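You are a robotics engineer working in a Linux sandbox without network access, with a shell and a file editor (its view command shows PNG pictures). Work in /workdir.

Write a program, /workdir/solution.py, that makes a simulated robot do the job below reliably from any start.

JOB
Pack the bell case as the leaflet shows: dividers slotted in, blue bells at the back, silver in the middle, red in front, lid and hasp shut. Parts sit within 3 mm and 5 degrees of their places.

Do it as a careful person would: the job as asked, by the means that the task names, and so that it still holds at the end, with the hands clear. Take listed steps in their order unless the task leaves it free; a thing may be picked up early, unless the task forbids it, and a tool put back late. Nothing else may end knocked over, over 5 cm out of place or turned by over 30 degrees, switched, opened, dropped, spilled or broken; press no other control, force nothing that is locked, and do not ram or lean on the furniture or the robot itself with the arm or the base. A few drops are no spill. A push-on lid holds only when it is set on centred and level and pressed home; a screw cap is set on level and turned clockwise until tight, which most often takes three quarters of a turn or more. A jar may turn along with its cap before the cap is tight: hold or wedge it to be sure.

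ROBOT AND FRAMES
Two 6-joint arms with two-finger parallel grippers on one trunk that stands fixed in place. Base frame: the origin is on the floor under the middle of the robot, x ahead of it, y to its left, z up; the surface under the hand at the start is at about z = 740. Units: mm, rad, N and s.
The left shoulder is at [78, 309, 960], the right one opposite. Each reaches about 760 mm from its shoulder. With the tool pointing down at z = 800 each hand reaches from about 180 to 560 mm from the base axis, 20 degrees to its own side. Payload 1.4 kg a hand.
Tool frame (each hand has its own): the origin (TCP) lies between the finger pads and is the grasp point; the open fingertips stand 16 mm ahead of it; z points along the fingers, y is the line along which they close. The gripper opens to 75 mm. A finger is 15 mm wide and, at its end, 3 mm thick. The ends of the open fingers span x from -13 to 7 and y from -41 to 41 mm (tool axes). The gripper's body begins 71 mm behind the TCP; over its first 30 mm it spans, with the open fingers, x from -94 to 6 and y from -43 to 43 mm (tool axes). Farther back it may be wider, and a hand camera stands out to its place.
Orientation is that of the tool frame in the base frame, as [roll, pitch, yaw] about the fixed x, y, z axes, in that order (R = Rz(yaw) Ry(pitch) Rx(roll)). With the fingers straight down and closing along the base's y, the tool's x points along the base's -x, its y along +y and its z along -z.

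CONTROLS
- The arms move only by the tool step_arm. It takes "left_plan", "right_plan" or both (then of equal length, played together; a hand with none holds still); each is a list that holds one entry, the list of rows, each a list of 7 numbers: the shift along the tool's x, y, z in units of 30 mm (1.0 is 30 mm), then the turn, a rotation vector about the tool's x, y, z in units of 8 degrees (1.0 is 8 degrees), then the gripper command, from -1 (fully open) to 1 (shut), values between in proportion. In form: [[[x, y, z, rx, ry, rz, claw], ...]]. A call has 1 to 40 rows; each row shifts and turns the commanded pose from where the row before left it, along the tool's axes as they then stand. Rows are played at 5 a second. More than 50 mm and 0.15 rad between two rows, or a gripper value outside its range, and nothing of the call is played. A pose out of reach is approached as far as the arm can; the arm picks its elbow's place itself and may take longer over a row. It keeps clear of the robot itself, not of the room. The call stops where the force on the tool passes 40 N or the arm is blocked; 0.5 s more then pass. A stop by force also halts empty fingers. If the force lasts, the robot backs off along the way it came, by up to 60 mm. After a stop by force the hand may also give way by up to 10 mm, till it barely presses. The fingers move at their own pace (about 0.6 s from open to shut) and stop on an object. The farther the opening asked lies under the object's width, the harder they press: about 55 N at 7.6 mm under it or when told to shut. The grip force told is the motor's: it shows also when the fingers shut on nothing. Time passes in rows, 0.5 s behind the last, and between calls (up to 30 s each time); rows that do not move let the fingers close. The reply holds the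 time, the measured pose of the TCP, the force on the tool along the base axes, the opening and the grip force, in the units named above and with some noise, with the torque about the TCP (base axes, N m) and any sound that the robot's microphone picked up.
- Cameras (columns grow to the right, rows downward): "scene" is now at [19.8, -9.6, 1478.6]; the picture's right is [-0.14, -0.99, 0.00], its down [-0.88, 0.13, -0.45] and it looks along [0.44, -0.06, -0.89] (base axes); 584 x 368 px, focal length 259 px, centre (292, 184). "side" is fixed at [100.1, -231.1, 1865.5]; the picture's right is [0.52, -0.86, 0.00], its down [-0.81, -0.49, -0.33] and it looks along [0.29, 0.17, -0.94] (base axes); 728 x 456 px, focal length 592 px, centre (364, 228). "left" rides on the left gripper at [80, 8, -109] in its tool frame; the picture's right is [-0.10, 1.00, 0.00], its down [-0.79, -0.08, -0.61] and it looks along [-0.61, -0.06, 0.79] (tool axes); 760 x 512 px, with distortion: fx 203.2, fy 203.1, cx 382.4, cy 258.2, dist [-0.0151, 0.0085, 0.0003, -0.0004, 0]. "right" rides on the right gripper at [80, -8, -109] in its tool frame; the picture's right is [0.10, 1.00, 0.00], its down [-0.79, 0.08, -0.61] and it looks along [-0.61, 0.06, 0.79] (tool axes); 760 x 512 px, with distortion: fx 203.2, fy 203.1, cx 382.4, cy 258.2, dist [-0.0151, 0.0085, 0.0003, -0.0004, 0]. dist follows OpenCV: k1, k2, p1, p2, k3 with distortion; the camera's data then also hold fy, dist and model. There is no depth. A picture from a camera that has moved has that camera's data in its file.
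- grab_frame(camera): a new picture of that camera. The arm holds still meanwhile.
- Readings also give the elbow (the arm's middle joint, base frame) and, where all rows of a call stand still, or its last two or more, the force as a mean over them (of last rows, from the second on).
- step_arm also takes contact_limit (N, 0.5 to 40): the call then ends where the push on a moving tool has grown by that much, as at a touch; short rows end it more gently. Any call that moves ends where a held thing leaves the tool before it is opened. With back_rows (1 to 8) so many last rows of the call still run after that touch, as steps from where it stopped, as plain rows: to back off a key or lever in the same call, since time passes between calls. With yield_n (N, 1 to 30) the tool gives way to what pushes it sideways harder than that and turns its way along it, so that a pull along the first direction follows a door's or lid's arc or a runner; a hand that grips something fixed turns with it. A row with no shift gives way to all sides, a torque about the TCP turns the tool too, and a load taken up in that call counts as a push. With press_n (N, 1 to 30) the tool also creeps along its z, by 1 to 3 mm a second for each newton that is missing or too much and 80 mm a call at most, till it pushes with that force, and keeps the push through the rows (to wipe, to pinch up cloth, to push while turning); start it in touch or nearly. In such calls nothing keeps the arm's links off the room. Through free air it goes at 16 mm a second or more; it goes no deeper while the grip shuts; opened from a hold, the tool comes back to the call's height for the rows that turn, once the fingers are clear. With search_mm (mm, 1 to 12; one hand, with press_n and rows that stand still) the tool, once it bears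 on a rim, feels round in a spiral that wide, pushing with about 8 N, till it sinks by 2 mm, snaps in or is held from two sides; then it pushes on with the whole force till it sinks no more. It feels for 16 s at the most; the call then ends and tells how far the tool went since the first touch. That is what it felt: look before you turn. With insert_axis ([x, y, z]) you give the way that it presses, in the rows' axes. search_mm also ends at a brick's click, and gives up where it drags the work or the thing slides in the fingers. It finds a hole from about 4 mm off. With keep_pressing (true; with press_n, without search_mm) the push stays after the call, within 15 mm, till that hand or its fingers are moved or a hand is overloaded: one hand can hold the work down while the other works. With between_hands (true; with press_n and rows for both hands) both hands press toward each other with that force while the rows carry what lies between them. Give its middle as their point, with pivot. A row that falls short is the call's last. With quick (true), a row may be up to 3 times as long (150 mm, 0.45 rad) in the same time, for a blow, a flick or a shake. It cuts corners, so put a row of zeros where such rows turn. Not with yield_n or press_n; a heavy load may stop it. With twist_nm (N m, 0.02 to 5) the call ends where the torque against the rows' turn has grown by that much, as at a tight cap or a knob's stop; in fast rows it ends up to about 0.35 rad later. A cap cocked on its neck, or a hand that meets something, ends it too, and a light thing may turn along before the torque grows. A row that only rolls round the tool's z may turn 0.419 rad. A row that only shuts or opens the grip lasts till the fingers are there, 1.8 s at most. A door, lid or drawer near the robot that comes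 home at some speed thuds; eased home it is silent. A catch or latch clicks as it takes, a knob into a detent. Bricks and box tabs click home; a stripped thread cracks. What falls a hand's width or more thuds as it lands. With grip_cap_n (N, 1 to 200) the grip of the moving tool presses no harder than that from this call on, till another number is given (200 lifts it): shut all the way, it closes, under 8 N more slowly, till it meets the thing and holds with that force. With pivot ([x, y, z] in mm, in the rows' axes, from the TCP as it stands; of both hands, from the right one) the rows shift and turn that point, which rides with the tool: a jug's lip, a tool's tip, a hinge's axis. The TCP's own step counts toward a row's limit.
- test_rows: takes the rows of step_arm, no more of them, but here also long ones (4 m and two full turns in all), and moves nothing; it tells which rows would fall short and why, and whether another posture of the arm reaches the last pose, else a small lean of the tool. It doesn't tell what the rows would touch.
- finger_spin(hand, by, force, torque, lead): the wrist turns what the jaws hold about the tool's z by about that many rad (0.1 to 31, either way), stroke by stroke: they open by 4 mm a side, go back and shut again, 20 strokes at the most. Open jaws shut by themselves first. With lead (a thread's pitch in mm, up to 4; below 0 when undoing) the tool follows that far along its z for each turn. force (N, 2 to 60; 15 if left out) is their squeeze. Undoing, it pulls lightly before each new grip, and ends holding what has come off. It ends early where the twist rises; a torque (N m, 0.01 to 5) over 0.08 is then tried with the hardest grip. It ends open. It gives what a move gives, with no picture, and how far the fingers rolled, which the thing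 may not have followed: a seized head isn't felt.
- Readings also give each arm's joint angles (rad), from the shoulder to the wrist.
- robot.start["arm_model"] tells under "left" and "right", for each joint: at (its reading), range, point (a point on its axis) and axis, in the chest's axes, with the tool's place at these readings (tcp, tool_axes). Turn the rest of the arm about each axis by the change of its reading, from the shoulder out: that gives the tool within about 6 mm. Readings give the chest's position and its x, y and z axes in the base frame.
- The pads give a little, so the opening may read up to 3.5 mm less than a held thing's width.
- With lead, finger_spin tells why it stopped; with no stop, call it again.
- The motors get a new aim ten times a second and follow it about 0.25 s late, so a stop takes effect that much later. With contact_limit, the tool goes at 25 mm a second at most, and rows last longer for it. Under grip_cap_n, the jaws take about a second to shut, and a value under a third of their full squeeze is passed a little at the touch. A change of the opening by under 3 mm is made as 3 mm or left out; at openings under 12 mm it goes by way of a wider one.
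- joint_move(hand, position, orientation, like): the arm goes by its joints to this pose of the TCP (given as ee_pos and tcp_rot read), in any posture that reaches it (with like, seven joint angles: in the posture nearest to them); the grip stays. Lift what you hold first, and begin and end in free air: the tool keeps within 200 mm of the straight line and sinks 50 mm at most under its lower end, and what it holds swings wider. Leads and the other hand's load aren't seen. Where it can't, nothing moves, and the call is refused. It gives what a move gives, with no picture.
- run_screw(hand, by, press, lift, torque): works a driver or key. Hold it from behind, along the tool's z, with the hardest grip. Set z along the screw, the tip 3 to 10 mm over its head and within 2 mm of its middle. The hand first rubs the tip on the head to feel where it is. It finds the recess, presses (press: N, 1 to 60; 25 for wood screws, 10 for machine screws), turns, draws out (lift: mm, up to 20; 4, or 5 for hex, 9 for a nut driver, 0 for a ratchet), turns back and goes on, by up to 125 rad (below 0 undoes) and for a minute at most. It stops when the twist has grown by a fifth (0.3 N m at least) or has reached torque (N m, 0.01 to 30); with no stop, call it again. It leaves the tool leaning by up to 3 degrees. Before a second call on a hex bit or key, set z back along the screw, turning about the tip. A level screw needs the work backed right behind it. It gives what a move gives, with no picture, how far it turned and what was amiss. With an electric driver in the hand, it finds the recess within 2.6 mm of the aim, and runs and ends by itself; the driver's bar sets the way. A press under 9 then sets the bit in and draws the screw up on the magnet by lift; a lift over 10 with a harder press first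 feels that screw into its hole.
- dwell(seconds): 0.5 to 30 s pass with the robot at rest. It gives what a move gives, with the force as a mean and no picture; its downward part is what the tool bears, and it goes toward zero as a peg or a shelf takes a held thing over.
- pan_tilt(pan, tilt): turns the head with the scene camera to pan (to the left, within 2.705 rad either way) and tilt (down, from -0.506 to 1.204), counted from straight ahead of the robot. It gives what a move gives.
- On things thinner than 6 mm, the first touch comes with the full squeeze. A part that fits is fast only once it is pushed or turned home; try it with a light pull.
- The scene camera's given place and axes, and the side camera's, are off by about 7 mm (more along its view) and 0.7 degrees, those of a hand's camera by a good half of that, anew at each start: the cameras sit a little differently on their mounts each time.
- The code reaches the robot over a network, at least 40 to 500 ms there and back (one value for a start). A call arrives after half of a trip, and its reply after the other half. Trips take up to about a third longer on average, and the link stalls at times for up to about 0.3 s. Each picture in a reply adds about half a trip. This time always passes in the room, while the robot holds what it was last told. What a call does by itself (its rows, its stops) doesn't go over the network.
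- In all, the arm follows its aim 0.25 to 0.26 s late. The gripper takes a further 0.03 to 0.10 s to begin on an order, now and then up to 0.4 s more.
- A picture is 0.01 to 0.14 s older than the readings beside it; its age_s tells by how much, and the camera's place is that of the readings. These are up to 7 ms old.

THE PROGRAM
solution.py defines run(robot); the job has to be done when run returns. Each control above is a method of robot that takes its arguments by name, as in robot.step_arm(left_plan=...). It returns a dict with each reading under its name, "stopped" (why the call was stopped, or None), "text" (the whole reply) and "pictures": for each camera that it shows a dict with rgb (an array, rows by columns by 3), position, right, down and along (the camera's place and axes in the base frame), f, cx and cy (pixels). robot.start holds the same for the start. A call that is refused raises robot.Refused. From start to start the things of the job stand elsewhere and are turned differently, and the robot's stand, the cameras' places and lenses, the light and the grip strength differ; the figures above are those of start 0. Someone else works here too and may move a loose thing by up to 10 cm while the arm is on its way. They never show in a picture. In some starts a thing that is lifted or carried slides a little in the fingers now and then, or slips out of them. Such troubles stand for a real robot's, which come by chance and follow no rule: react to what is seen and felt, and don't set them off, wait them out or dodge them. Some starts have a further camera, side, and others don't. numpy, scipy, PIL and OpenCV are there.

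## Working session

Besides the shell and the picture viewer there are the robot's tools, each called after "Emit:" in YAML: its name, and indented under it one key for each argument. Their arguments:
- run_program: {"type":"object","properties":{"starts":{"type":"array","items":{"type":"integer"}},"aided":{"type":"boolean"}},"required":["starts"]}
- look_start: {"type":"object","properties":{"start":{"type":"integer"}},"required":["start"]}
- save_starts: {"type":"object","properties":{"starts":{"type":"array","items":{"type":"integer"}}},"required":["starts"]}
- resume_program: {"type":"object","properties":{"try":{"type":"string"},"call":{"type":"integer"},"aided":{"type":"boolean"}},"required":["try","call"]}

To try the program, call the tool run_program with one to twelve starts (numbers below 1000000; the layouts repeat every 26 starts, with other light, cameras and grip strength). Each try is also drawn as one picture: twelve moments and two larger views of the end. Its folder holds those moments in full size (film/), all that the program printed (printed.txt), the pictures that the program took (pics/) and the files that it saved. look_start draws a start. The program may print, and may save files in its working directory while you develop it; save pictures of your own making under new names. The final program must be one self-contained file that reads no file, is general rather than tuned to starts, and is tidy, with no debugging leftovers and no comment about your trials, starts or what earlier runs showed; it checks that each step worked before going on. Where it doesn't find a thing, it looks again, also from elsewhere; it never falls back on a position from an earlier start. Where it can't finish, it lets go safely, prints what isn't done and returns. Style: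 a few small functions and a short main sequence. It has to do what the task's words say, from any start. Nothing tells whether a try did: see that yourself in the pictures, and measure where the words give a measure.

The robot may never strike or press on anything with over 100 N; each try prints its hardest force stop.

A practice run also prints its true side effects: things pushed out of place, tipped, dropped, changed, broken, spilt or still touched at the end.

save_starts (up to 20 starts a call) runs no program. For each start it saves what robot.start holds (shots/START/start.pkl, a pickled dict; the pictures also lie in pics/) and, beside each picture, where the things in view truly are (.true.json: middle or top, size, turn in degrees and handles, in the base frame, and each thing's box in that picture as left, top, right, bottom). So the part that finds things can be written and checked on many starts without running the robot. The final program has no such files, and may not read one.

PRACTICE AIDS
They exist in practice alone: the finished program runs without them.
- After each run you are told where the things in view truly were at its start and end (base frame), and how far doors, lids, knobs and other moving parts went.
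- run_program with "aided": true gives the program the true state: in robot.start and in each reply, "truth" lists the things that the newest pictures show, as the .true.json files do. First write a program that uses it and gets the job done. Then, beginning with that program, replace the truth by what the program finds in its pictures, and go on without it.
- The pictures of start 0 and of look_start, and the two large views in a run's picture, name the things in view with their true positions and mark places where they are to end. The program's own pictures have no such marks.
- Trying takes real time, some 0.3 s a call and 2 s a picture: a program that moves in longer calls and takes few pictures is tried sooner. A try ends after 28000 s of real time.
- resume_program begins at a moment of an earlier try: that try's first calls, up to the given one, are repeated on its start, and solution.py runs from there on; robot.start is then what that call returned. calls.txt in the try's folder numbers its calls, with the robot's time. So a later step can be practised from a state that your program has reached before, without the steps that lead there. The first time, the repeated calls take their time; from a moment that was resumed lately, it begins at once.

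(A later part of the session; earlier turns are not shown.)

```bash
cd /workdir && cat src/30_vision.py src/40_arm.py
```

```text
# ---------------------------------------------------------------- vision

GAMMA = 2.2


def sample(image, pixels):
    """An image's values at a two-dimensional array of pixels."""
    return cv2.remap(image, np.float32(pixels), None, cv2.INTER_LINEAR, borderMode=cv2.BORDER_REPLICATE)


class View:
    """A picture with its camera's pose and lens."""

    def __init__(self, picture):
        self.light = cv2.GaussianBlur(np.asarray(picture['rgb'], np.float32) ** GAMMA, (0, 0), 0.6)
        self.image = self.light ** (1 / GAMMA)
        self.focal = np.array([picture['f'], picture.get('fy', picture['f'])])
        self.centre = np.array([picture['cx'], picture['cy']]) - 0.5
        self.dist = picture.get('dist', np.zeros(5))
        self.pose = frame(picture['position'])
        self.pose[:3, :3] = Rotation.from_matrix(np.c_[picture['right'], picture['down'], picture['along']]).as_matrix()

    def pixels(self, points):
        local = apply(inv(self.pose), points)
        x, y = (local[..., i] / np.maximum(local[..., 2], 1) for i in (0, 1))
        k1, k2, p1, p2, _ = self.dist
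        r = np.minimum(x * x + y * y, 6)
        bulge = 1 + k1 * r + k2 * r * r
        return np.stack([x * bulge + 2 * p1 * x * y + p2 * (r + 2 * x * x),
                         y * bulge + 2 * p2 * x * y + p1 * (r + 2 * y * y)], -1) * self.focal + self.centre

    def colours(self, pixels):
        return sample(self.image, pixels)

    def shows(self, points, blocks=()):
        pixels = self.pixels(points)
        inside = ((pixels > 3) & (pixels < np.array(self.image.shape[1::-1]) - 4)).all(1)
        return inside & ~hidden(self.pose[:3, 3], points, blocks)

    def across(self, edges):
        """Pixels of edge samples, and their normals toward the named side."""
        pixels = self.pixels(edges[:, 0])
        normals = unit(self.pixels(edges[:, 0] + 0.5 * edges[:, 1]) - pixels)[:, ::-1] * (1, -1)
        toward = ((self.pixels(edges[:, 0] + 0.5 * edges[:, 2]) - pixels) * normals).sum(1)
        return pixels, normals * np.where(toward < 0, -1, 1)[:, None]

    def steps(self, pixels, normals, changes, radius):
        """Offsets and strengths of the clearest colour steps along each normal."""
        offsets = np.arange(-radius - 1, radius + 1.01, 0.5)
        rays = pixels[:, None] + offsets[:, None] * normals[:, None]
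        light = sum(sample(self.light, rays + k * normals[:, None, ::-1] * (1, -1)) for k in (-1.5, 0, 1.5)) / 3
        profile = light ** (1 / GAMMA)
        rise = (profile[:, 2:] - profile[:, :-2])[:, 1:-1]
        size = norm(light[:, 2:] - light[:, :-2], axis=2)
        before, here, after = size[:, :-2], size[:, 1:-1], size[:, 2:]
        where = offsets[2:-2] + 0.25 * np.clip((before - after) / np.minimum(before - 2 * here + after, -1e-6), -1, 1)
        peak = (here >= before) & (here > after) & ((rise * changes[:, None]).sum(2) >= 0)
        contrast = (norm(rise, axis=2) / (profile[:, 2:-2].mean(2) + 40)) ** 2
        strength = peak * contrast / (contrast + 0.12 ** 2)
        best = np.argsort(-strength, 1)[:, :3 + int(radius) // 5]
        return np.take_along_axis(where, best, 1), np.take_along_axis(strength, best, 1)


def fit(view, shape, pose_at, size, blocks, starts=150):
    """Lays a shape's edges onto the picture; returns the best x and how well it matches (0 to 1).

    pose_at(x) is the shape's pose for `size` unknowns x, each expected to be about 0 +- 1.
    shape(eye) gives its edges and boxes; blocks are other boxes that hide it.
    """
    x, chance = np.zeros(size), np.random.default_rng(0)
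    for scatter, count, widths in ((1, starts, (4, 3, 3, 2, 2, 1.5, 1.5, 1, 1, 0.7)),
                                   (0.2, starts // 5 + 1, (2, 2, 1.5, 1, 1, 0.7)), (0, 1, (1, 0.7, 0.7, 0.7))):
        pose = pose_at(x)
        local, own = shape(apply(inv(pose), view.pose[:3, 3]))
        local = local[view.shows(apply(pose, local[:, 0]), placed(pose, own) + list(blocks))]
        if len(local) < 8:
            return x, 0.0
        pixels, normals = view.across(moved(pose, local))
        slopes = np.stack([((view.pixels(apply(pose_at(x + 0.01 * e), local[:, 0])) - pixels) * normals).sum(1) / 0.01
                           for e in np.eye(size)], 1)
        radius = min(55, 4 + 3 * scatter * np.percentile(norm(slopes, axis=1), 75))
        where, strength = view.steps(pixels, normals, local[:, 3], radius)
        where = where + (slopes @ x)[:, None]
        squares = (slopes[:, :, None] * slopes[:, None]).reshape(len(slopes), -1)
        tries = x + scatter * chance.normal(size=(count, size)) * (np.arange(count) > 0)[:, None]
        for width in widths:
            weights = strength * np.exp(-0.5 * ((where - (tries @ slopes.T)[..., None]) / width) ** 2)
            aims, weights = where[np.arange(len(where)), weights.argmax(2)], weights.max(2)
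            tries = np.linalg.solve((weights @ squares).reshape(count, size, size) + np.eye(size),
                                    ((weights * aims) @ slopes)[..., None])[..., 0]
        best = (weights.sum(1) - 0.5 * (tries ** 2).sum(1)).argmax()
        x = tries[best]
    return x, weights[best].mean()


def grid(x, y, reach_x, reach_y, step, z=TABLE):
    return np.array(list(product(x + np.arange(-reach_x, reach_x + 1, step),
                                 y + np.arange(-reach_y, reach_y + 1, step), [z])), float)


def peaks(found, apart, count):
    """The best of some rows (score, x, y, ...) that lie apart from each other."""
    found, best = np.array(found), []
    while len(found) and len(best) < count:
        best.append(found[found[:, 0].argmax()])
        found = found[norm(found[:, 1:3] - best[-1][1:3], axis=1) > apart]
    return best


def table_cues(view):
    """Maps, from 0 to 1, of the colours that mark each thing, judged against the table's own colour."""
    wood = np.median(view.colours(view.pixels(grid(500, 130, 200, 430, 10)[None]))[0], 0)
    red, green, blue = np.log((view.image + 8) / (wood + 8)).transpose(2, 0, 1)
    felt = (green - red > 0.2) & (blue - green < 0.12) & (green < -0.2)
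    lining = (red - green > 0.25) & (blue - green > 0.1)
    rim = cv2.morphologyEx(red - blue, cv2.MORPH_TOPHAT, np.ones((5, 5))) * (cv2.blur(green, (7, 7)) > -0.6)
    return {'rack': cv2.morphologyEx(np.float32(felt), cv2.MORPH_CLOSE, np.ones((11, 11))),
            'case': np.float32(0.6 * ((red - green > 0.1) & (green < -0.3)) + 0.4 * lining),
            'tray': cv2.dilate(np.clip(rim / 0.12, 0, 1), np.ones((2, 2)))}


def search_table(view, cue, marks, surround):
    """Some (x, y, heading) at which many marks fall on the cue and few of their surround."""
    cue = cv2.GaussianBlur(cue, (0, 0), 1)

    def match(places, headings):
        scores = [sample(cue, view.pixels(places[:, None] + apply(flat(0, 0, heading), points))).mean(1) * weight
                  for heading in headings for points, weight in ((marks, 1), (surround, -0.7))]
        scores = np.add(scores[::2], scores[1::2])
        return np.c_[scores.max(0), places[:, :2], headings[scores.argmax(0)]]

    return [max(map(tuple, match(grid(x, y, 14, 14, 2), heading + np.arange(-8, 9))))[1:]
            for score, x, y, heading in peaks(match(grid(420, 70, 220, 530, 10), np.arange(-56, 57, 8)), 50, 4)
            if score > 0.2]


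def search_bells(view, stand, reach, blocks):
    """Likely places of upright bells, best first; stand(x, y) is the pose of a bell that stands there."""
    light = view.image.mean(2, keepdims=True) + 40
    dx, dy = (cv2.Sobel(view.image, cv2.CV_32F, *order) / 4 / light for order in ((1, 0), (0, 1)))
    xx, xy, yy = (dx * dx).sum(2), (dx * dy).sum(2), (dy * dy).sum(2)
    grain = np.dstack([xx - yy, 2 * xy]) / (xx + yy + 0.1 ** 2)[..., None]
    shifts, found = grid(0, 0, 9, 9, 1.5, 0), []
    for x, y, _ in grid(0, 0, reach, reach, 20):
        pose = stand(x, y)
        if not view.shows(apply(pose, [(0, 0, 10), (0, 0, 75)]), blocks).all():
            continue
        edges = moved(pose, bell_outline(apply(inv(pose), view.pose[:3, 3])))
        u, v = view.across(edges)[1].T
        pixels = view.pixels(edges[:, 0] + shifts[:, None] @ pose[:3, :3].T)
        scores = (cv2.remap(grain, np.float32(pixels), None, cv2.INTER_LINEAR) * np.c_[u * u - v * v, 2 * u * v]).sum(2)
        found.append((scores.mean(1).max(), *shifts[scores.mean(1).argmax(), :2] + (x, y)))
    return peaks(found, 36, 12)


def bell_colour(view, pose, felt):
    """The colour of the skirt on the side that faces the camera, judged against points on the felt."""
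    def blueness(points):
        red, _, blue = np.log(view.colours(view.pixels(np.array([points])))[0] + 8).T
        return blue - red

    eye = apply(inv(pose), view.pose[:3, 3])
    angles = np.arctan2(eye[1], eye[0]) + np.linspace(-1, 1, 9)
    skirt = apply(pose, [np.r_[np.interp(z, BELL_Z, BELL_R) * np.array([np.cos(a), np.sin(a)]), z]
                         for z in np.r_[3:10:2, 17:26:2, 31, 33] for a in angles])
    low, high = np.percentile(blueness(skirt), (15, 85)) - np.median(blueness(felt))
    note('colour', low, high)
    return 'silver' if max(high, -low) < 0.35 else 'blue' if high > -low else 'red'


# ---------------------------------------------------------------- arms

JOINT_LOW = np.array([-148.0, -88, 38, -88, 2, -118])
JOINT_HIGH = np.array([173.0, 118, 175, 88, 178, 118])
FULL_GAP = 75.0
BODY = [box((-200, -600, 0), (185, 600, 790)), box((-200, -600, 0), (140, 600, 850)), box((-40, -40, 0), (40, 40, 1500)),
        box((18, 258, 0), (102, 342, 995)), box((18, -342, 0), (102, -258, 995))]


def forward(side, joints):
    """Tool pose for six joint angles; side is 1 for the left arm and -1 for the right."""
    a, b, c, d, e, f = joints
    return (flat(60, 300 * side, -side * a, 960) @ frame((20, 0, 0), (0, b, 0)) @ frame((0, 0, 264), (0, c - 90, 0))
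            @ frame((245, 0, 60), (0, d - 90, 0)) @ frame((0, 0, -74), (side * (e - 90), 0, 0))
            @ flat(0, 0, side * f) @ tool((-44, 0, -166.3), 0, 0))


def inverse(side, pose):
    """Joint angles for a tool pose; out of reach, the elbow comes out straight."""
    wrist = apply(pose, (-44, 0, -166.3)) - (60, 300 * side, 960)
    swing = np.degrees(np.arctan2(wrist[1], wrist[0]))
    hand = (flat(0, 0, -swing) @ pose @ tool((0, 0, 0), 0, 0))[:3, :3]
    pitch, roll, spin = Rotation.from_matrix(hand).as_euler('YXZ')
    out, high = np.hypot(*wrist[:2]) - 20 + 74 * np.sin(pitch), wrist[2] + 74 * np.cos(pitch)
    upper, fore = 264, np.hypot(245, 60)
    bend = np.arccos(np.clip((out ** 2 + high ** 2 - upper ** 2 - fore ** 2) / (2 * upper * fore), -1, 1))
    shoulder = np.arctan2(out, high) - np.arctan2(fore * np.sin(bend), upper + fore * np.cos(bend))
    elbow = bend + np.arctan2(60, 245)
    return np.r_[-side * swing, np.degrees([shoulder, elbow, pitch - shoulder - elbow + np.pi,
                                            np.pi / 2 + side * roll, side * spin])]


def blend(start, end, shares):
    """Tool poses on the straight way between two, with heading and tilt changing evenly."""
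    ends = [np.r_[pose[:3, 3], Rotation.from_matrix((pose @ tool((0, 0, 0), 0, 0))[:3, :3]).as_euler('ZYX', True)]
            for pose in (start, end)]
    steps = [ends[0] + (ends[1] - ends[0]) * share for share in shares]
    return [tool(step[:3], step[3], -step[4]) @ frame(turn=(-step[5], 0, 0)) for step in steps]


def hand_points(gap):
    """Points on the fingers, the gripper's body, its camera and the wrist."""
    fingers = [(x, s * (gap / 2 + y), z) for s in (1, -1) for x, y, z in
               ((6, 3, 16), (-5, 3, 16), (6, 8, -12), (-32, 5, -12), (6, 24, -52), (-64, 10, -50))]
    body = list(product((6, -44, -94), (-43, 0, 43), (-71, -101)))
    camera = [(x, y, z) for x, z in ((63, -122), (97, -96), (111, -114), (77, -140)) for y in (-32, 0, 32)]
    return np.array(fingers + body + camera + list(product((-9, -79), (-35, 35), (-166, -200))))


class Arm:
    """Moves one hand in true coordinates, making up for joint offsets, sag and friction."""

    def __init__(self, robot, name, side):
        self.robot, self.name, self.side = robot, name, side
        self.offsets, self.fix = np.zeros(6), np.eye(4)
        self.sag, self.drag = np.zeros(6), np.array([0.17, 0.35, 0.22, 0.25, 0.25, 0.25])
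        self.opening, self.load = FULL_GAP, None
        self.read(robot.start)
        self.aim = self.joints
        self.told_mount = inv(forward(side, self.joints)) @ View(robot.start['pictures'][name]).pose
        self.mount = self.told_mount

    def read(self, reply):
        pose = frame(reply[self.name + '_ee_pos'])
        pose[:3, :3] = Rotation.from_euler('xyz', reply[self.name + '_tcp_rot']).as_matrix()
        self.joints, self.gap = inverse(self.side, pose), reply[self.name + '_finger_gap']

    @property
    def pose(self):
        return self.fix @ forward(self.side, self.joints + self.offsets)

    def holds(self):
        return self.load and (7 < self.gap < 15 if self.load.is_bell else 0.7 < self.gap < 4)

    def solve(self, pose):
        return inverse(self.side, inv(self.fix) @ pose) - self.offsets

    def slack(self, pose):
        """Degrees left to the nearest joint limit."""
        joints = self.solve(pose)
        return min((joints - JOINT_LOW).min(), (JOINT_HIGH - joints).min())

    def view(self):
        view = View(self.robot.grab_frame(camera=self.name)['pictures'][self.name])
        self.joints = inverse(self.side, view.pose @ inv(self.told_mount))
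        view.pose = self.pose @ self.mount
        return view

    def steps(self, aims):
        """The tool's shifts and turns from each set of joint angles to the next."""
        poses = [forward(self.side, joints) for joints in aims]
        return [untwist(inv(one) @ other) for one, other in zip(poses, poses[1:])]

    def rows(self, steps):
        return {self.name + '_plan': [[[*map(float, step / (30, 30, 30, 8, 8, 8)), 1 - 2 * self.opening / FULL_GAP]
                                       for step in steps]]}

    def reaches(self, poses):
        """Whether the robot would let the hand go through these poses."""
        rows = self.rows(self.steps([self.aim, *map(self.solve, poses)]))
        return 'fall short' not in self.robot.test_rows(**rows)['text']

    def play(self, steps, **options):
        """Sends shifts and turns of the commanded pose; returns why the arm stopped early, if it did."""
        for first in range(0, len(steps), 40):
            reply = self.robot.step_arm(**self.rows(steps[first:first + 40]), **options)
            self.read(reply)
            if reply['stopped'] or 'out of reach' in reply['text']:
                self.aim = self.joints + self.sag
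                return reply['stopped'] or f'the {self.name} arm fell short'
        return None

    def grip(self, opening, force=200):
        self.opening = opening
        self.play([np.zeros(6)] * (3 if force == 200 else 6), grip_cap_n=force)

    def follow(self, poses, touching=False, **options):
        """Plays a path. Each joint is led by its friction; what is missed in free air is learnt."""
        steps, last, way = [], self.joints, np.zeros(6)
        if min(self.slack(pose) for pose in poses) < -15:
            raise Trouble(f'out of reach for the {self.name} arm')
        for joints in map(self.solve, poses):
            way = np.clip(way + (joints - last) / 0.2, -1, 1)
            aim = joints + self.sag + way * self.drag
            step, = self.steps([self.aim, aim])
            steps += self.steps(np.linspace(self.aim, aim, 2 + int(max(norm(step[:3]) / 45, norm(step[3:]) / 7.7))))
            self.aim, last = aim, joints
        stopped = self.play(steps + [np.zeros(6)] * 2, **options)
        if not stopped and not touching:
            missed = np.clip(last - self.joints, -0.6, 0.6)
            self.sag = np.clip(self.sag + 0.5 * missed, -2.5, 2.5)
            self.drag = np.clip(self.drag + 0.05 * missed * way, 0.03, 0.8)
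        return stopped

    def move(self, goal, step=25, **options):
        way = untwist(inv(self.pose) @ goal)
        count = int(np.ceil(max(norm(way[:3]) / step, norm(way[3:]) / 4.5, 1)))
        shares = 0.5 - 0.5 * np.cos(np.pi * np.arange(1, count + 1) / count)
        return self.follow(blend(self.pose, goal, shares), **options)

    def go(self, goal, step=25):
        stopped = self.move(goal, step)
        if stopped:
            raise Trouble(stopped)

    def settle(self, goal, point=(0, 0, 0), within=0.8):
        """Nudges the command until a point that rides with the tool is where the goal pose has it."""
        for _ in range(9):
            error = apply(goal, point) - apply(self.pose, point)
            if norm(error * (1, 1, 0.5)) < within:
                return
            aim, count = forward(self.side, self.aim), int(norm(error) / 5) + 2
            self.aim = inverse(self.side, frame(0.75 * error) @ aim)
            stopped = self.play([np.r_[0.75 * error @ aim[:3, :3] / count, 0, 0, 0]] * count + [np.zeros(6)])
            if stopped:
                raise Trouble(stopped)
```

```bash
cd /workdir && cat src/50_table.py src/60_job.py
```

```text
# ---------------------------------------------------------------- what stands on the table

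class Part:
    """A divider or a bell; its pose counts from its holder, which is a thing or an arm."""

    def __init__(self, kind, holder, pose):
        self.kind, self.holder, self.local = kind, holder, pose
        self.is_bell = kind not in ('long', 'short')
        self.half = {'long': LONG, 'short': SHORT}.get(kind)
        self.solid = divider_shape(self.half) if self.half else (np.zeros((0, 4, 3)), BELL_BOXES)
        self.extent = (21, 21, 84) if self.is_bell else (self.half, 2, DIVIDER_HEIGHT)
        self.grip_height, self.lift = (70, 96) if self.is_bell else (38, 62)
        self.tilt = self.bound = self.packed = None

    @property
    def pose(self):
        return self.holder.pose @ self.local

    def shape(self, eye):
        return (bell_outline(eye), []) if self.is_bell else self.solid

    def corners(self):
        x, y, z = self.extent
        return np.array(list(product((-x, 0, x), (-y, y), (0, z / 2))))


class Thing:
    """The case, the rack or the tray."""

    def __init__(self, table, index, name, shape, marks, surround):
        self.table, self.name, self.slots = table, name, slice(12 + 3 * index, 15 + 3 * index)
        self.bare, self.marks, self.surround = shape, marks, surround

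    @property
    def pose(self):
        return flat(*self.table.state[self.slots], TABLE)

    def parts(self):
        return [part for part in self.table.parts if part.holder is self]

    def landmarks(self):
        """The parts that help to place the thing; packed bells do not, as they are checked against it."""
        return [part for part in self.parts() if not (part.is_bell and self is self.table.case)]

    def shape(self, eye):
        edges = [moved(part.local, part.shape(apply(inv(part.local), eye))[0]) for part in self.landmarks()]
        return (np.concatenate([self.bare[0]] + edges),
                self.bare[1] + [block for part in self.parts() if not part.is_bell
                                for block in placed(part.local, part.solid[1])])


class Table:
    """Keeps a Kalman estimate of both arms' joint offsets and of where the things stand."""

    def __init__(self, robot):
        def marks(half_x, half_y, z, limit=np.inf):
            points = ring(half_x, half_y, z, ANY, 20)[:, 0]
            return points[points[:, 0] < limit]

        self.robot, self.parts, self.lid, self.hasp = robot, [], 100.0, 80.0
        self.left, self.right = self.arms = Arm(robot, 'left', 1), Arm(robot, 'right', -1)
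        self.state, self.cov = np.zeros(21), np.diag([1.5 ** 2] * 12 + [0.0] * 9)
        lid = lid_pose(self.lid)
        self.case = Thing(self, 0, 'case', case_shape(),
                          np.r_[marks(80, 88, 52), marks(80, 88, 8), marks(40, 55, 8),
                                apply(lid, np.r_[marks(80, 88, 4), marks(80, 88, 40)])],
                          np.r_[marks(100, 112, 0, 60), apply(lid, marks(100, 112, 45, 60))])
        self.rack = Thing(self, 1, 'rack', rack_shape(), marks(78, 88, 8), marks(98, 108, 8))
        self.tray = Thing(self, 2, 'tray', tray_shape(), marks(117.5, 117.5, 11),
                          np.r_[marks(103, 103, 11), marks(133, 133, 11)])

    def other(self, arm):
        return self.left if arm is self.right else self.right

    def doubt(self, thing, mm, degrees):
        extra = np.zeros(21)
        extra[thing.slots] = mm ** 2, mm ** 2, degrees ** 2
        return np.diag(extra)

    def spot(self, view, thing):
        """Finds a thing anywhere in a picture of the head camera; tells whether it did."""
        def refine(place):
            x, match = fit(view, thing.shape, lambda x: flat(*(place + x * (12, 8, 3)), TABLE), 3, [])
            note('spot', thing.name, place + x * (12, 8, 3), match)
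            return match, *(place + x * (12, 8, 3))

        places = search_table(view, table_cues(view)[thing.name], thing.marks, thing.surround)
        match, *place = max(map(refine, places), default=[0])
        if match < 0.25:
            return False
        if norm((place - self.state[thing.slots]) / (30, 30, 5)) > 1:
            self.state[thing.slots] = place
            self.cov[thing.slots], self.cov[:, thing.slots] = 0, 0
        self.cov += self.doubt(thing, 9, 1.5)
        return True

    def blocks(self, arm, *without):
        """What hides things from a hand's camera."""
        return placed(arm.pose, hand_boxes(arm.gap)) + [
            block for part in self.parts if part not in without for block in placed(part.pose, part.solid[1])]

    def look(self, arm, thing):
        """Fits a thing in a new picture of the hand's camera, and corrects the arm by it."""
        def in_tool(state):
            return inv(forward(arm.side, arm.joints + state[own])) @ flat(*state[thing.slots], TABLE)

        view, own = arm.view(), slice(0, 6) if arm is self.left else slice(6, 12)
        guess, noise = in_tool(self.state), np.diag([0.8, 0.8, 0.8, 0.25, 0.25, 0.25]) ** 2
        slopes = np.stack([untwist(in_tool(self.state + 0.01 * e) @ inv(guess)) / 0.01 for e in np.eye(21)], 1)
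        hand, blocks, found = arm.pose, self.blocks(arm, *thing.landmarks()), []
        for mm, degrees, starts in ((2, 1, 150), (12, 5, 700)):
            spread = np.linalg.cholesky(slopes @ (self.cov + self.doubt(thing, mm, degrees)) @ slopes.T + 3 * noise)
            x, match = fit(view, thing.shape, lambda x: hand @ twist(spread @ x) @ guess, 6, blocks, starts)
            found.append((match, *spread @ x))
            if match > 0.55:
                break
        match, *error = max(found)
        surprise = error @ inv(slopes @ self.cov @ slopes.T + noise) @ error
        note('look', arm.name, thing.name, match, np.array(error), surprise)
        if match < 0.3:
            raise Trouble(f'the {thing.name} is not where it was')
        self.cov += self.doubt(thing, 20, 8) if surprise > 20 else self.doubt(thing, 0.2, 0.1)
        gain = self.cov @ slopes.T @ inv(slopes @ self.cov @ slopes.T + noise)
        self.state, self.cov = self.state + gain @ error, self.cov - gain @ slopes @ self.cov
        self.left.offsets, self.right.offsets = self.state[:6], self.state[6:12]
        arm.fix = thing.pose @ inv(twist(error) @ guess) @ inv(forward(arm.side, arm.joints + arm.offsets))
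        view.pose = arm.pose @ arm.mount
        return view

    def measure(self, view, arm, part, spread, starts=60):
        """Refines a part's pose along the axes that the spread allows; returns the match."""
        def change(x):
            return up(part.grip_height) @ twist(axes @ x) @ up(-part.grip_height)

        axes, pose = np.diag(spread)[:, np.array(spread) > 0], part.pose
        blocks = self.blocks(arm, part) + placed(self.case.pose, self.case.bare[1][:4])
        if part.holder is not arm:
            blocks += placed(part.holder.pose, part.holder.bare[1])
        x, match = fit(view, part.shape, lambda x: pose @ change(x), axes.shape[1], blocks, starts)
        note('measure', part.kind, match, axes @ x)
        part.local = part.local @ change(x)
        return match

    def obstacles(self, *without):
        """What a hand has to keep clear of; the leaflet stands behind the tray."""
        boxes = [box((-86, -95, 0), (86, 95, 48), self.case.pose @ lid_pose(self.lid)),
                 box((-8, -14, -47), (2, 14, 2), self.case.pose @ hasp_pose(self.lid, self.hasp)),
                 box((-999, -999, 0), (999, 999, TABLE)), box((150, -260, 0), (300, 200, 330), self.tray.pose)]
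        boxes += [wall for thing in (self.case, self.rack, self.tray) for wall in placed(thing.pose, thing.bare[1][:4])]
        return boxes + BODY + [box((-x, -y, 0), (x, y, z), part.pose) for part in self.parts for x, y, z in [part.extent]
                        if part not in without and part.holder not in self.arms]

    def room(self, arm, poses, points, *without):
        """The least of the clearance in mm and the joints' slack in degrees over some poses."""
        return min(clearance(np.concatenate([apply(pose, points) for pose in poses]), self.obstacles(*without)),
                   min(map(arm.slack, poses)) + 2)

    def travel(self, arm, goal):
        """Takes a hand to the goal, drawing it back on the way as far as the lid and the rest require."""
        def room(route):
            stops = [arm.pose] + route
            return self.room(arm, [pose for a, b in zip(stops, stops[1:])
                                   for pose in blend(a, b, np.linspace(0, 1, 12))], points)

        points = hand_points(max(arm.gap, arm.opening))
        if arm.load:
            points = np.r_[points, apply(arm.load.local, arm.load.corners())]
        height = max(arm.pose[2, 3], goal[2, 3], TABLE + 150)
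        routes = [[goal]] + [[frame((-back, 0, height - pose[2, 3])) @ pose for pose in (arm.pose, goal)] + [goal]
                             for back in (0, 40, 80, 120, 160)]
        enough = min(self.room(arm, [arm.pose, goal], points) - 2, 15)
        route = max(routes, key=lambda route: min(room(route), enough))
        note('travel', arm.name, len(route), room(route), enough)
        for pose in route:
            arm.go(pose)


# ---------------------------------------------------------------- looking

def note(*words):
    pass


def park(table, arm):
    goal = tool((240, 480 * arm.side, 960), 0, 0)
    if norm(arm.pose[:3, 3] - goal[:3, 3]) > 40:
        table.travel(arm, goal)


def survey(table):
    """Finds the three things with the head camera, from other directions if need be."""
    missing = [table.case, table.rack, table.tray]
    for pan, tilt in ((0.1, 1.08), (0.45, 1.0), (-0.35, 1.0), (0.1, 0.85)):
        table.robot.pan_tilt(pan=pan, tilt=tilt)
        view = View(table.robot.grab_frame(camera='scene')['pictures']['scene'])
        missing = [thing for thing in missing if not table.spot(view, thing)]
        if not missing:
            return
    raise Trouble(f'the {missing[0].name} was not found')


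def calibrate(table, arm):
    """Finds where the hand's camera truly sits, from the open fingers in its picture."""
    spread, found = np.array([3, 3, 5, 0.5, 0.5, 0.5]), []
    for heading in (20, 50, -10):
        table.travel(arm, tool((340, 400 * arm.side, 910), heading * arm.side, 5))
        view, edges = arm.view(), finger_edges(arm.gap, arm.side)
        view.pose = np.eye(4)
        x, match = fit(view, lambda _: (edges, []), lambda x: twist(x * spread) @ inv(arm.told_mount), 6, [])
        found.append((match, *x))
        note('calibrate', match, x * spread)
        if match > 0.78:
            break
    arm.mount = arm.told_mount @ inv(twist(max(found)[1:] * spread))


def overlook(table, arm, thing, turn=0):
    """Looks at a thing from well above its front."""
    height = 220 if thing is table.tray else 170
    poses = [thing.pose @ tool((x, y, height), heading, tilt) for y, heading, x, tilt in
             product((0, 40 * arm.side), (turn, turn - 25 * arm.side), (-60, -30, -90, 0), (25, 10, 40))]
    points = hand_points(arm.gap)
    table.travel(arm, max(poses, key=lambda pose: min(table.room(arm, [pose], points), 20)))
    return table.look(arm, thing)


def find_bells(table, wanted):
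    """Finds the bells of the wanted colours that stand on the tray or around it."""
    def stand(x, y):
        return flat(x, y, 0, TRAY_FLOOR * (max(abs(x), abs(y)) < 120))

    arm, tray, wanted = table.right, table.tray, list(wanted)
    table.parts = [part for part in table.parts if part.holder is not tray]
    for turn in (0, 35, -30):
        view = overlook(table, arm, tray, turn)
        blocks = placed(arm.pose, hand_boxes(arm.gap)) + placed(table.case.pose, [box((-90, -99, 0), (90, 99, 56))])
        for score, x, y in search_bells(view, lambda x, y: tray.pose @ stand(x, y), 200, blocks):
            if score < 0.38 or any(norm(part.local[:2, 3] - (x, y)) < 36 for part in tray.parts()):
                continue
            colour = bell_colour(view, tray.pose @ stand(x, y), apply(tray.pose, grid(0, 0, 100, 100, 20, TRAY_FLOOR)))
            note('bell', colour, score, x, y)
            if colour in wanted:
                wanted.remove(colour)
                table.parts.append(Part(colour, tray, stand(x, y)))
        if not wanted:
            return
    raise Trouble(f'a {wanted[0]} bell was not found')


# ---------------------------------------------------------------- packing

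def grasp_pose(part, heading, tilt):
    """The hand in the frame of a part that it holds."""
    return tool((0, 0, part.grip_height), heading, tilt)


def best_heading(table, arm, part, place, tilt):
    """How well, and with which heading, a hand can hold a part at a place and above it."""
    def merit(heading):
        low = place @ grasp_pose(part, heading, tilt)
        poses = [low, up(part.lift / 2) @ low, up(part.lift) @ low]
        return min(table.room(arm, poses, hand_points(26), part), 14) - 0.02 * abs(arm.solve(low)[5])

    return max((merit(heading), heading) for heading in (range(-180, 180, 12) if part.is_bell else (0, 180)))


def plan(table, arm, part, start, goal):
    """The merit, heading and tilt of the best grasp that suits a part both at the start and at the goal."""
    options = []
    for tilt in (22, 30, 38) if part.is_bell else (5, 15, 25, 35, 42):
        (here, heading), (there, _) = (best_heading(table, arm, part, place, tilt) for place in (start, goal))
        options.append((min(here, there) - (0.15 if part.is_bell else 0.03) * (tilt - 22), heading, tilt))
    return max(options)


def choose(table, kind, place):
    """Plans the next move toward a place: arm, part, heading and tilt. The part learns where it is bound."""
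    goal, loose = table.case.pose @ place, [part for part in table.parts if part.kind == kind and not part.packed]
    loose = [part for part in loose if part.holder is table.case] or loose
    moves = []
    for arm in [table.right, table.left] if loose[0].is_bell else [table.left]:
        moves += [(*plan(table, arm, part, part.pose, goal), arm, part, (table.case, place)) for part in loose]
        merit, heading, tilt, arm, part, bound = max(moves, key=lambda move: move[0])
        note('plan', arm.name, merit, heading, tilt)
        if merit > 6:
            break
    if merit < 4 and part.is_bell:
        spot = free_spot(table, part)
        first = plan(table, table.right, part, part.pose, table.tray.pose @ spot)
        if min(first[0], plan(table, table.left, part, table.tray.pose @ spot, goal)[0]) > merit + 2:
            (merit, heading, tilt), arm, bound = first, table.right, (table.tray, spot)
    part.bound = bound
    return arm, part, heading, tilt


def free_spot(table, bell):
    """A place on the tray from which the left hand can take a bell over."""
    spots = [flat(x, y, 0, z) for x, y, z in grid(0, 0, 90, 90, 30, TRAY_FLOOR)
             if all(norm(other.local[:2, 3] - (x, y)) > 50 for other in table.tray.parts() if other is not bell)]
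    return max(spots, key=lambda spot: best_heading(table, table.left, bell, table.tray.pose @ spot, 38))


def pick(table, arm, part, heading, tilt):
    holder, grasp = part.holder, grasp_pose(part, heading, tilt)
    park(table, table.other(arm))
    arm.opening = 26
    table.travel(arm, up(part.lift) @ part.pose @ grasp)
    spread = (3, 3, 0, 0, 0, 0) if part.is_bell else (3, 0.5, 0, 0, 0, 0.3)
    if table.measure(table.look(arm, holder), arm, part, spread) < 0.25:
        part.holder = None
        raise Trouble(f'a {part.kind} part is not where it was')
    arm.go(up(34) @ part.pose @ grasp, 12)
    if part.is_bell:
        table.measure(arm.view(), arm, part, (1.5, 1.5, 1.5, 0, 0, 0))
    else:
        table.measure(table.look(arm, holder), arm, part, (1, 0.5, 0, 0, 0, 0.3))
    arm.settle(part.pose @ grasp)
    arm.grip(0)
    note('grip', arm.gap, untwist(inv(grasp) @ inv(part.pose) @ arm.pose))
    shift = untwist(inv(arm.pose) @ part.pose @ grasp)
    part.local = twist(shift * (1, 0, 1, 0, 1, 0)) @ inv(grasp_pose(part, 0, tilt))
    part.holder, part.tilt, arm.load = arm, tilt, part
    if not arm.holds():
        raise Trouble(f'the fingers missed a {part.kind} part')
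    arm.go(up(part.lift) @ arm.pose, 10)


def hover(table, arm, hand, height):
    """Brings the held part to a height above its place, and corrects that until the picture agrees."""
    part = arm.load
    for _ in range(3):
        arm.settle(hand(height), part.local[:3, 3])
        table.look(arm, part.bound[0])
        error = (hand(height) @ part.local - part.pose)[:3, 3]
        note('hover', error)
        if norm(error[:2]) < 1:
            return


def slot_in(table, arm, hand):
    """Lowers a divider between its ribs, anew if it meets their tops, and presses it home."""
    def press(height, along=0, across=0):
        arm.move(hand(height, along, across), 4, touching=True)
        note('down', height, untwist(inv(hand(0) @ arm.load.local) @ arm.load.pose))
        return (arm.pose - hand(0))[2, 3]

    for across in (0, 0, 1.2, -1.2):
        hover(table, arm, lambda height: hand(height, 0, across), 50)
        if press(36, 0, across) < 41 or press(26, 0, across) < 38:
            break
        arm.move(hand(52), 6, touching=True)
    else:
        raise Trouble('a divider does not find its slots')
    for height, along in ((15, 0), (-3, 0), (-10, 3), (-10, -3), (-20, 6), (-20, -6)):
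        left = press(height, along)
        if left < 1.2 or left - height > 27:
            break
    arm.move(arm.pose, touching=True)
    if left > 10:
        raise Trouble('a divider sticks in its slots')


def put(table, arm):
    """Sets the held part down where it is bound; tells whether it is packed."""
    def hand(height, along=0, across=0):
        return holder.pose @ place @ flat(along, across, heading, height) @ inv(part.local)

    part, (holder, place) = arm.load, arm.load.bound
    heading = best_heading(table, arm, part, holder.pose @ place, part.tilt)[1]
    table.travel(arm, hand(part.lift))
    view = table.look(arm, holder)
    table.measure(view, arm, part, (2, 0.3, 2, 0.3, 2, 0) if part.is_bell else (1, 0.3, 1.5, 0.2, 1.5, 0.2))
    arm.go(hand(55), 10)
    if part.is_bell:
        table.measure(table.look(arm, holder), arm, part, (1, 0.3, 1, 0.3, 1, 0))
        arm.settle(hand(46), part.local[:3, 3], 2)
        hover(table, arm, hand, 2)
    else:
        slot_in(table, arm, hand)
    part.local, part.holder, arm.load = place, holder, None
    arm.grip(24)
    arm.go(up(part.lift) @ arm.pose, 12)
    if table.measure(table.look(arm, holder), arm, part, (1.5, 1.5, 0, 0, 0, 0) if part.is_bell else (0, 0, 2, 0, 0, 0)) < 0.25:
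        part.holder = None
        raise Trouble(f'a {part.kind} part is not where it was put')
    error = untwist(inv(place) @ part.local)
    note('put', part.kind, error)
    part.packed = holder is table.case and norm(error[:3]) < (2.1 if part.is_bell else 3)
    if part.packed:
        part.local = part.local if part.is_bell else place
    return part.packed


def pack(table, kind, place):
    for _ in range(4):
        if not any(arm.load for arm in table.arms):
            pick(table, *choose(table, kind, place))
        if put(table, table.left if table.left.load else table.right):
            return
    raise Trouble(f'a {kind} part does not sit in its place')


# ---------------------------------------------------------------- closing

def close_lid(table):
    """Pinches the hasp and eases the lid down along its arc."""
    def hand(angle):
        return table.case.pose @ tool(apply(hasp_pose(angle, 80), (0, 0, -36)), 0, tilt + (60 - tilt) * angle / 100) @ up(-4)

    arm = table.left
    park(table, table.right)
    overlook(table, arm, table.case)
    for tilt in (28, 24, 20, 16):
        if arm.reaches([frame((-8, 0, 0)) @ hand(angle) for angle in (30, -2)]):
            break
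    arm.opening = 50
    table.travel(arm, hand(table.lid) @ up(-70))
    arm.go(hand(table.lid), 10)
    arm.grip(0, 10)
    if 22 < arm.gap < 29:
        arc = np.r_[np.arange(table.lid - 1, 10, -3), 10:-1.9:-0.6]
        arm.follow([hand(angle) for angle in arc], touching=True)
        table.lid = min(arc, key=lambda angle: norm(hand(angle)[:3, 3] - arm.pose[:3, 3]))
    note('lid', tilt, table.lid, arm.gap, str('thud' in table.robot._last['text']), table.robot._last['left_force'])
    shut = table.lid < 3 and 22 < arm.gap < 29
    arm.grip(50)
    arm.go(arm.pose @ up(-50))
    if not shut:
        raise Trouble('the lid did not shut')
    table.lid, table.case.bare = 0.0, shut_case_shape()


def measure_hasp(table, arm):
    def pose_at(x, start):
        return table.case.pose @ frame(x[1:]) @ hasp_pose(0, start + 7 * x[0])

    view, blocks = table.look(arm, table.case), placed(arm.pose, hand_boxes(arm.gap))
    fits = [(*fit(view, hasp_shape, lambda x: pose_at(x * (1, 0.4, 0.7, 0.7), start), 4, blocks, 30), start)
            for start in range(0, 101, 14)]
    x, match, start = max(fits, key=lambda found: found[1])
    table.hasp = start + 7 * x[0]
    note('hasp', table.hasp, match, x[1:], np.array([f[1] * 100 for f in fits]))
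    if match < 0.3:
        raise Trouble('the hasp was not seen')


def close_hasp(table):
    """Folds the hasp down with the side of a fingertip, and presses it until it is seen to be shut."""
    def hand(angle, deeper=0):
        tip = frame(apply(hasp_pose(0, angle), (deeper - 4, 0, -41)), (0, -lean, 0))
        return table.case.pose @ tip @ tool((0, 0, 0), -90 * arm.side, 10) @ up(-16)

    points = hand_points(0)
    for lean, arm in product((42, 36, 30, 24), table.arms):
        poses = [hand(115), hand(60, -15), hand(0, -10)]
        if (table.room(arm, poses, points[points[:, 2] < -30]) > 5
                and arm.reaches([frame((-8, 0, 0)) @ pose for pose in poses])):
            break
    note('push', lean, arm.name)
    park(table, table.other(arm))
    arm.opening = 0
    table.travel(arm, hand(115))
    for deeper in (8, 16, 28, 40, None):
        measure_hasp(table, arm)
        if table.hasp < 3 or not deeper:
            break
        arc = [hand(angle) for angle in np.arange(table.hasp + 20, 0, -7)]
        note('pushed', arm.follow(arc + [hand(0, depth) for depth in range(0, deeper + 1, 2)], touching=True),
             table.robot._last[arm.name + '_force'], apply(inv(table.case.pose) @ arm.pose, (0, 0, 16)))
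        arm.follow([hand(0, depth) for depth in range(deeper, -12, -8)] + [hand(30, -15), hand(60, -15)], touching=True)
    arm.go(up(30) @ hand(100))
    if table.hasp >= 3:
        raise Trouble('the hasp did not shut')


# ---------------------------------------------------------------- the job

def prepare(table):
    table.parts = [Part(kind, table.rack, flat(x, 0, 90, TRAY_FLOOR))
                   for kind, x in (('long', 60), ('long', 20), ('short', -20), ('short', -60))]
    survey(table)
    calibrate(table, table.right)
    find_bells(table, ['blue', 'silver', 'red'] * 3)
    park(table, table.right)
    calibrate(table, table.left)
    overlook(table, table.left, table.rack)
    overlook(table, table.left, table.case)


def recover(table):
    """Takes the hands out of the way and finds everything anew."""
    for arm in table.arms:
        if arm.load and not arm.holds():
            arm.load.holder, arm.load = None, None
    lost = [part.kind for part in table.parts if not part.holder]
    table.parts = [part for part in table.parts if part.holder]
    for arm in table.arms:
        if not arm.load:
            arm.grip(max(arm.opening, 26))
        if arm.pose[2, 3] < TABLE + 150:
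            arm.go(up(TABLE + 160 - arm.pose[2, 3]) @ arm.pose, 12)
        park(table, arm)
    if table.lid > 90:
        survey(table)
    if lost:
        note('LOST', str(lost))
        if lost[0] in ('long', 'short'):
            overlook(table, table.left, table.rack)
            overlook(table, table.left, table.case)
            park(table, table.left)
            raise Trouble('divider lost')
        find_bells(table, lost + [part.kind for part in table.tray.parts()])


def attempt(table, step, *details):
    for tries_left in (3, 2, 1, 0):
        try:
            return step(table, *details)
        except Trouble as trouble:
            note('TROUBLE', trouble)
            print(table.robot.n, trouble, [arm.pose[:3, 3].round() for arm in table.arms])
            if not tries_left:
                raise
            recover(table)


def run(robot):
    table = Table(robot)
    for arm in table.arms:
        arm.go(tool((240, 480 * arm.side, 960), 0, 0))
    steps = [('long', flat(x, 0, 90, CASE_FLOOR)) for x in (26.25, -26.25)]
    steps += [('short', flat(0, y, 0, CASE_FLOOR)) for y in (-29.25, 29.25)]
    steps += [(colour, flat(x, y, 0, CASE_FLOOR)) for colour, x in (('blue', 52.5), ('silver', 0), ('red', -52.5))
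              for y in (58.5, 0, -58.5)]
    try:
        attempt(table, prepare)
        for kind, place in steps:
            attempt(table, pack, kind, place)
        attempt(table, close_lid)
        attempt(table, close_hasp)
    except Trouble as trouble:
        print('not done:', trouble)
    for arm in table.arms:
        park(table, arm)
```

```bash
cd /workdir && cat dev.py build.py ev.py ev2.py && python3 build.py dev && wc -l solution.py
```

```text
"""Development only: logs every call of the robot with its reply into log.pkl."""
import pickle, numpy as np
class Logged:
    def __init__(s, robot):
        s._r = robot; s.start = robot.start; s.Refused = robot.Refused; s._f = open('log.pkl', 'wb'); s.n = 0
        if 'left' not in robot.start.get('pictures', {}) or 'left_ee_pos' not in robot.start:
            s.start = dict(robot.dwell(seconds=1)); s.start['pictures'] = {c: robot.grab_frame(camera=c)['pictures'][c] for c in ('left', 'right')}
        s._put('start', {}, s.start)
    def _put(s, name, kw, r):
        pickle.dump((name, kw, r), s._f); s._f.flush()
    def __getattr__(s, name):
        fn = getattr(s._r, name)
        def call(**kw):
            r = fn(**kw); s._last = r; s.n += 1; s._put(name, kw, r); return r
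        return call
def read(path):
    out = []
    with open(path + '/log.pkl', 'rb') as f:
        while True:
            try: out.append(pickle.load(f))
            except EOFError: return out
def shots(path):
    """[(call number, camera, picture, last readings)]"""
    out = []; last = None
    for i, (name, kw, r) in enumerate(read(path)):
        if 'left_ee_pos' in r: last = r
        if name == 'grab_frame':
            for c, p in r['pictures'].items(): out.append((i, c, p, last))
    return out

CUR=[None]
_oi=Logged.__init__
def _ni(s,robot): _oi(s,robot); CUR[0]=s; s.loud=0
Logged.__init__=_ni
def note(*w):
    f=lambda x: np.array2string(np.asarray(x,float),precision=1,suppress_small=True,max_line_width=200,floatmode='fixed') if isinstance(x,(np.ndarray,list,tuple)) else '%.2f'%x if isinstance(x,float) else str(x)
    line='%3d '%(CUR[0].n if CUR[0] else 0)+' '.join(map(f,w))
    if CUR[0] is None or getattr(CUR[0],'loud',0): print(line)
    else: open('notes.txt','a').write(line+'\n')
def hook(g): g['note']=note
class Replay:
    """plays back a log: for checking vision offline (valid as long as the calls stay the same in kind)"""
    class Refused(Exception): pass
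        s.L=read(path); s.start=s.L[0][2]; s.n=0; s.loud=1; CUR[0]=s
    def __getattr__(s,name):
        def call(**kw):
            if name=='grab_frame':
                while s.L[s.n+1][0]!='grab_frame': s.n+=1
            elif s.L[s.n+1][0]=='grab_frame': return next(r for n,k,r in s.L[s.n::-1] if 'left_ee_pos' in r)
            s.n+=1; return s.L[s.n][2]
        return call
import glob,sys
src=''.join(open(f).read() for f in sorted(glob.glob('/workdir/src/*.py'))).rstrip()+'\n'
open('/workdir/core.py','w').write(src)
mode=sys.argv[1] if len(sys.argv)>1 else ''
if mode=='final': open('/workdir/solution.py','w').write(src)
if mode=='dev':
    extra=open(sys.argv[2]).read() if len(sys.argv)>2 else ''
    open('/workdir/solution.py','w').write(src+'\n\nimport sys; sys.path.insert(0,"/workdir"); import dev\n'+extra+'\n_run=run\ndef run(robot):\n    dev.hook(globals()); _run(dev.Logged(robot))\n')
"""placement errors from the truth in an aided log"""
import sys,dev,numpy as np,glob
from core import *
np.set_printoptions(suppress=True,linewidth=200,precision=1,floatmode='fixed')
def casepose(T):
    c=next(t for t in T if t['name']=='bell case'); return flat(*c['centre'][:2],c['yaw']+90,740)@frame((4,0,0))
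def errors(T):
    C=casepose(T); out={}
    for t in T:
        q=apply(inv(C),t['centre'])
        if t['name'].endswith('souvenir bell') and abs(q[0])<80 and abs(q[1])<90:
            k=(int(round(q[0]/52.5)),int(round(q[1]/58.5))); out[k]=(t['name'][0],q[0]-52.5*k[0],q[1]-58.5*k[1],q[2]-50.2,t['tilt'])
    return out
if __name__=='__main__':
  for d in sum([sorted(glob.glob(a)) for a in sys.argv[1:]],[]):
    L=dev.read(d); E={}
    for n,k,r in L:
        if n=='grab_frame' and any(t['name']=='bell case' for t in r.get('truth',[])): E.update(errors(r['truth']))
    print(d,' '.join('%s(%.1f,%.1f)'%v[:3]+('' if abs(v[3])<1.2 and v[4]<2 else '!z%.0f t%.0f'%v[3:]) for k,v in sorted(E.items(),reverse=True)))
"""per placed bell: hand heading/tilt, measured and true error in the hand's heading frame"""
import sys,dev,numpy as np,importlib.util,io,contextlib,glob,ev
np.set_printoptions(precision=1,suppress=True,linewidth=170,floatmode='fixed',sign=' ')
rows=[]
for d in sum([sorted(glob.glob(a)) for a in sys.argv[1:]],[]):
    sp=importlib.util.spec_from_file_location('sol',d+'/solution.py'); S=importlib.util.module_from_spec(sp); sp.loader.exec_module(S)
    R=dev.Replay(d); R._last={'text':'','left_force':0,'right_force':0}
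    om=S.Table.measure
    def measure(tb,view,arm,part,*a,**k):
        before=part.local.copy(); m=om(tb,view,arm,part,*a,**k)
        if part.is_bell and part.holder is tb.case:
            k=(int(round(part.local[0,3]/52.5)),int(round(part.local[1,3]/58.5))); 
            try: t=ev.errors(R.L[R.n][2]['truth'])[k]
            except Exception: return m
            H=S.inv(tb.case.pose)@arm.pose; h=np.degrees(np.arctan2(H[1,2],H[0,2])); Q=S.flat(0,0,-h)[:2,:2]
            me=part.local[:2,3]-(52.5*k[0],58.5*k[1])
            rows.append((d[-10:],R.n,arm.name,part.kind,np.round([h,np.degrees(np.arccos(-H[2,2]))]),'m%.2f'%m,Q@me,Q@t[1:3]))
        return m
    S.Table.measure=measure
    try:
        with contextlib.redirect_stdout(io.StringIO()): S._run(R)
    except Exception as e: pass
for r in rows: print(*r)
M,T=np.array([r[-2] for r in rows]),np.array([r[-1] for r in rows]); print('true',T.mean(0),T.std(0),'meas-true',(M-T).mean(0),(M-T).std(0))
1105 solution.py
```

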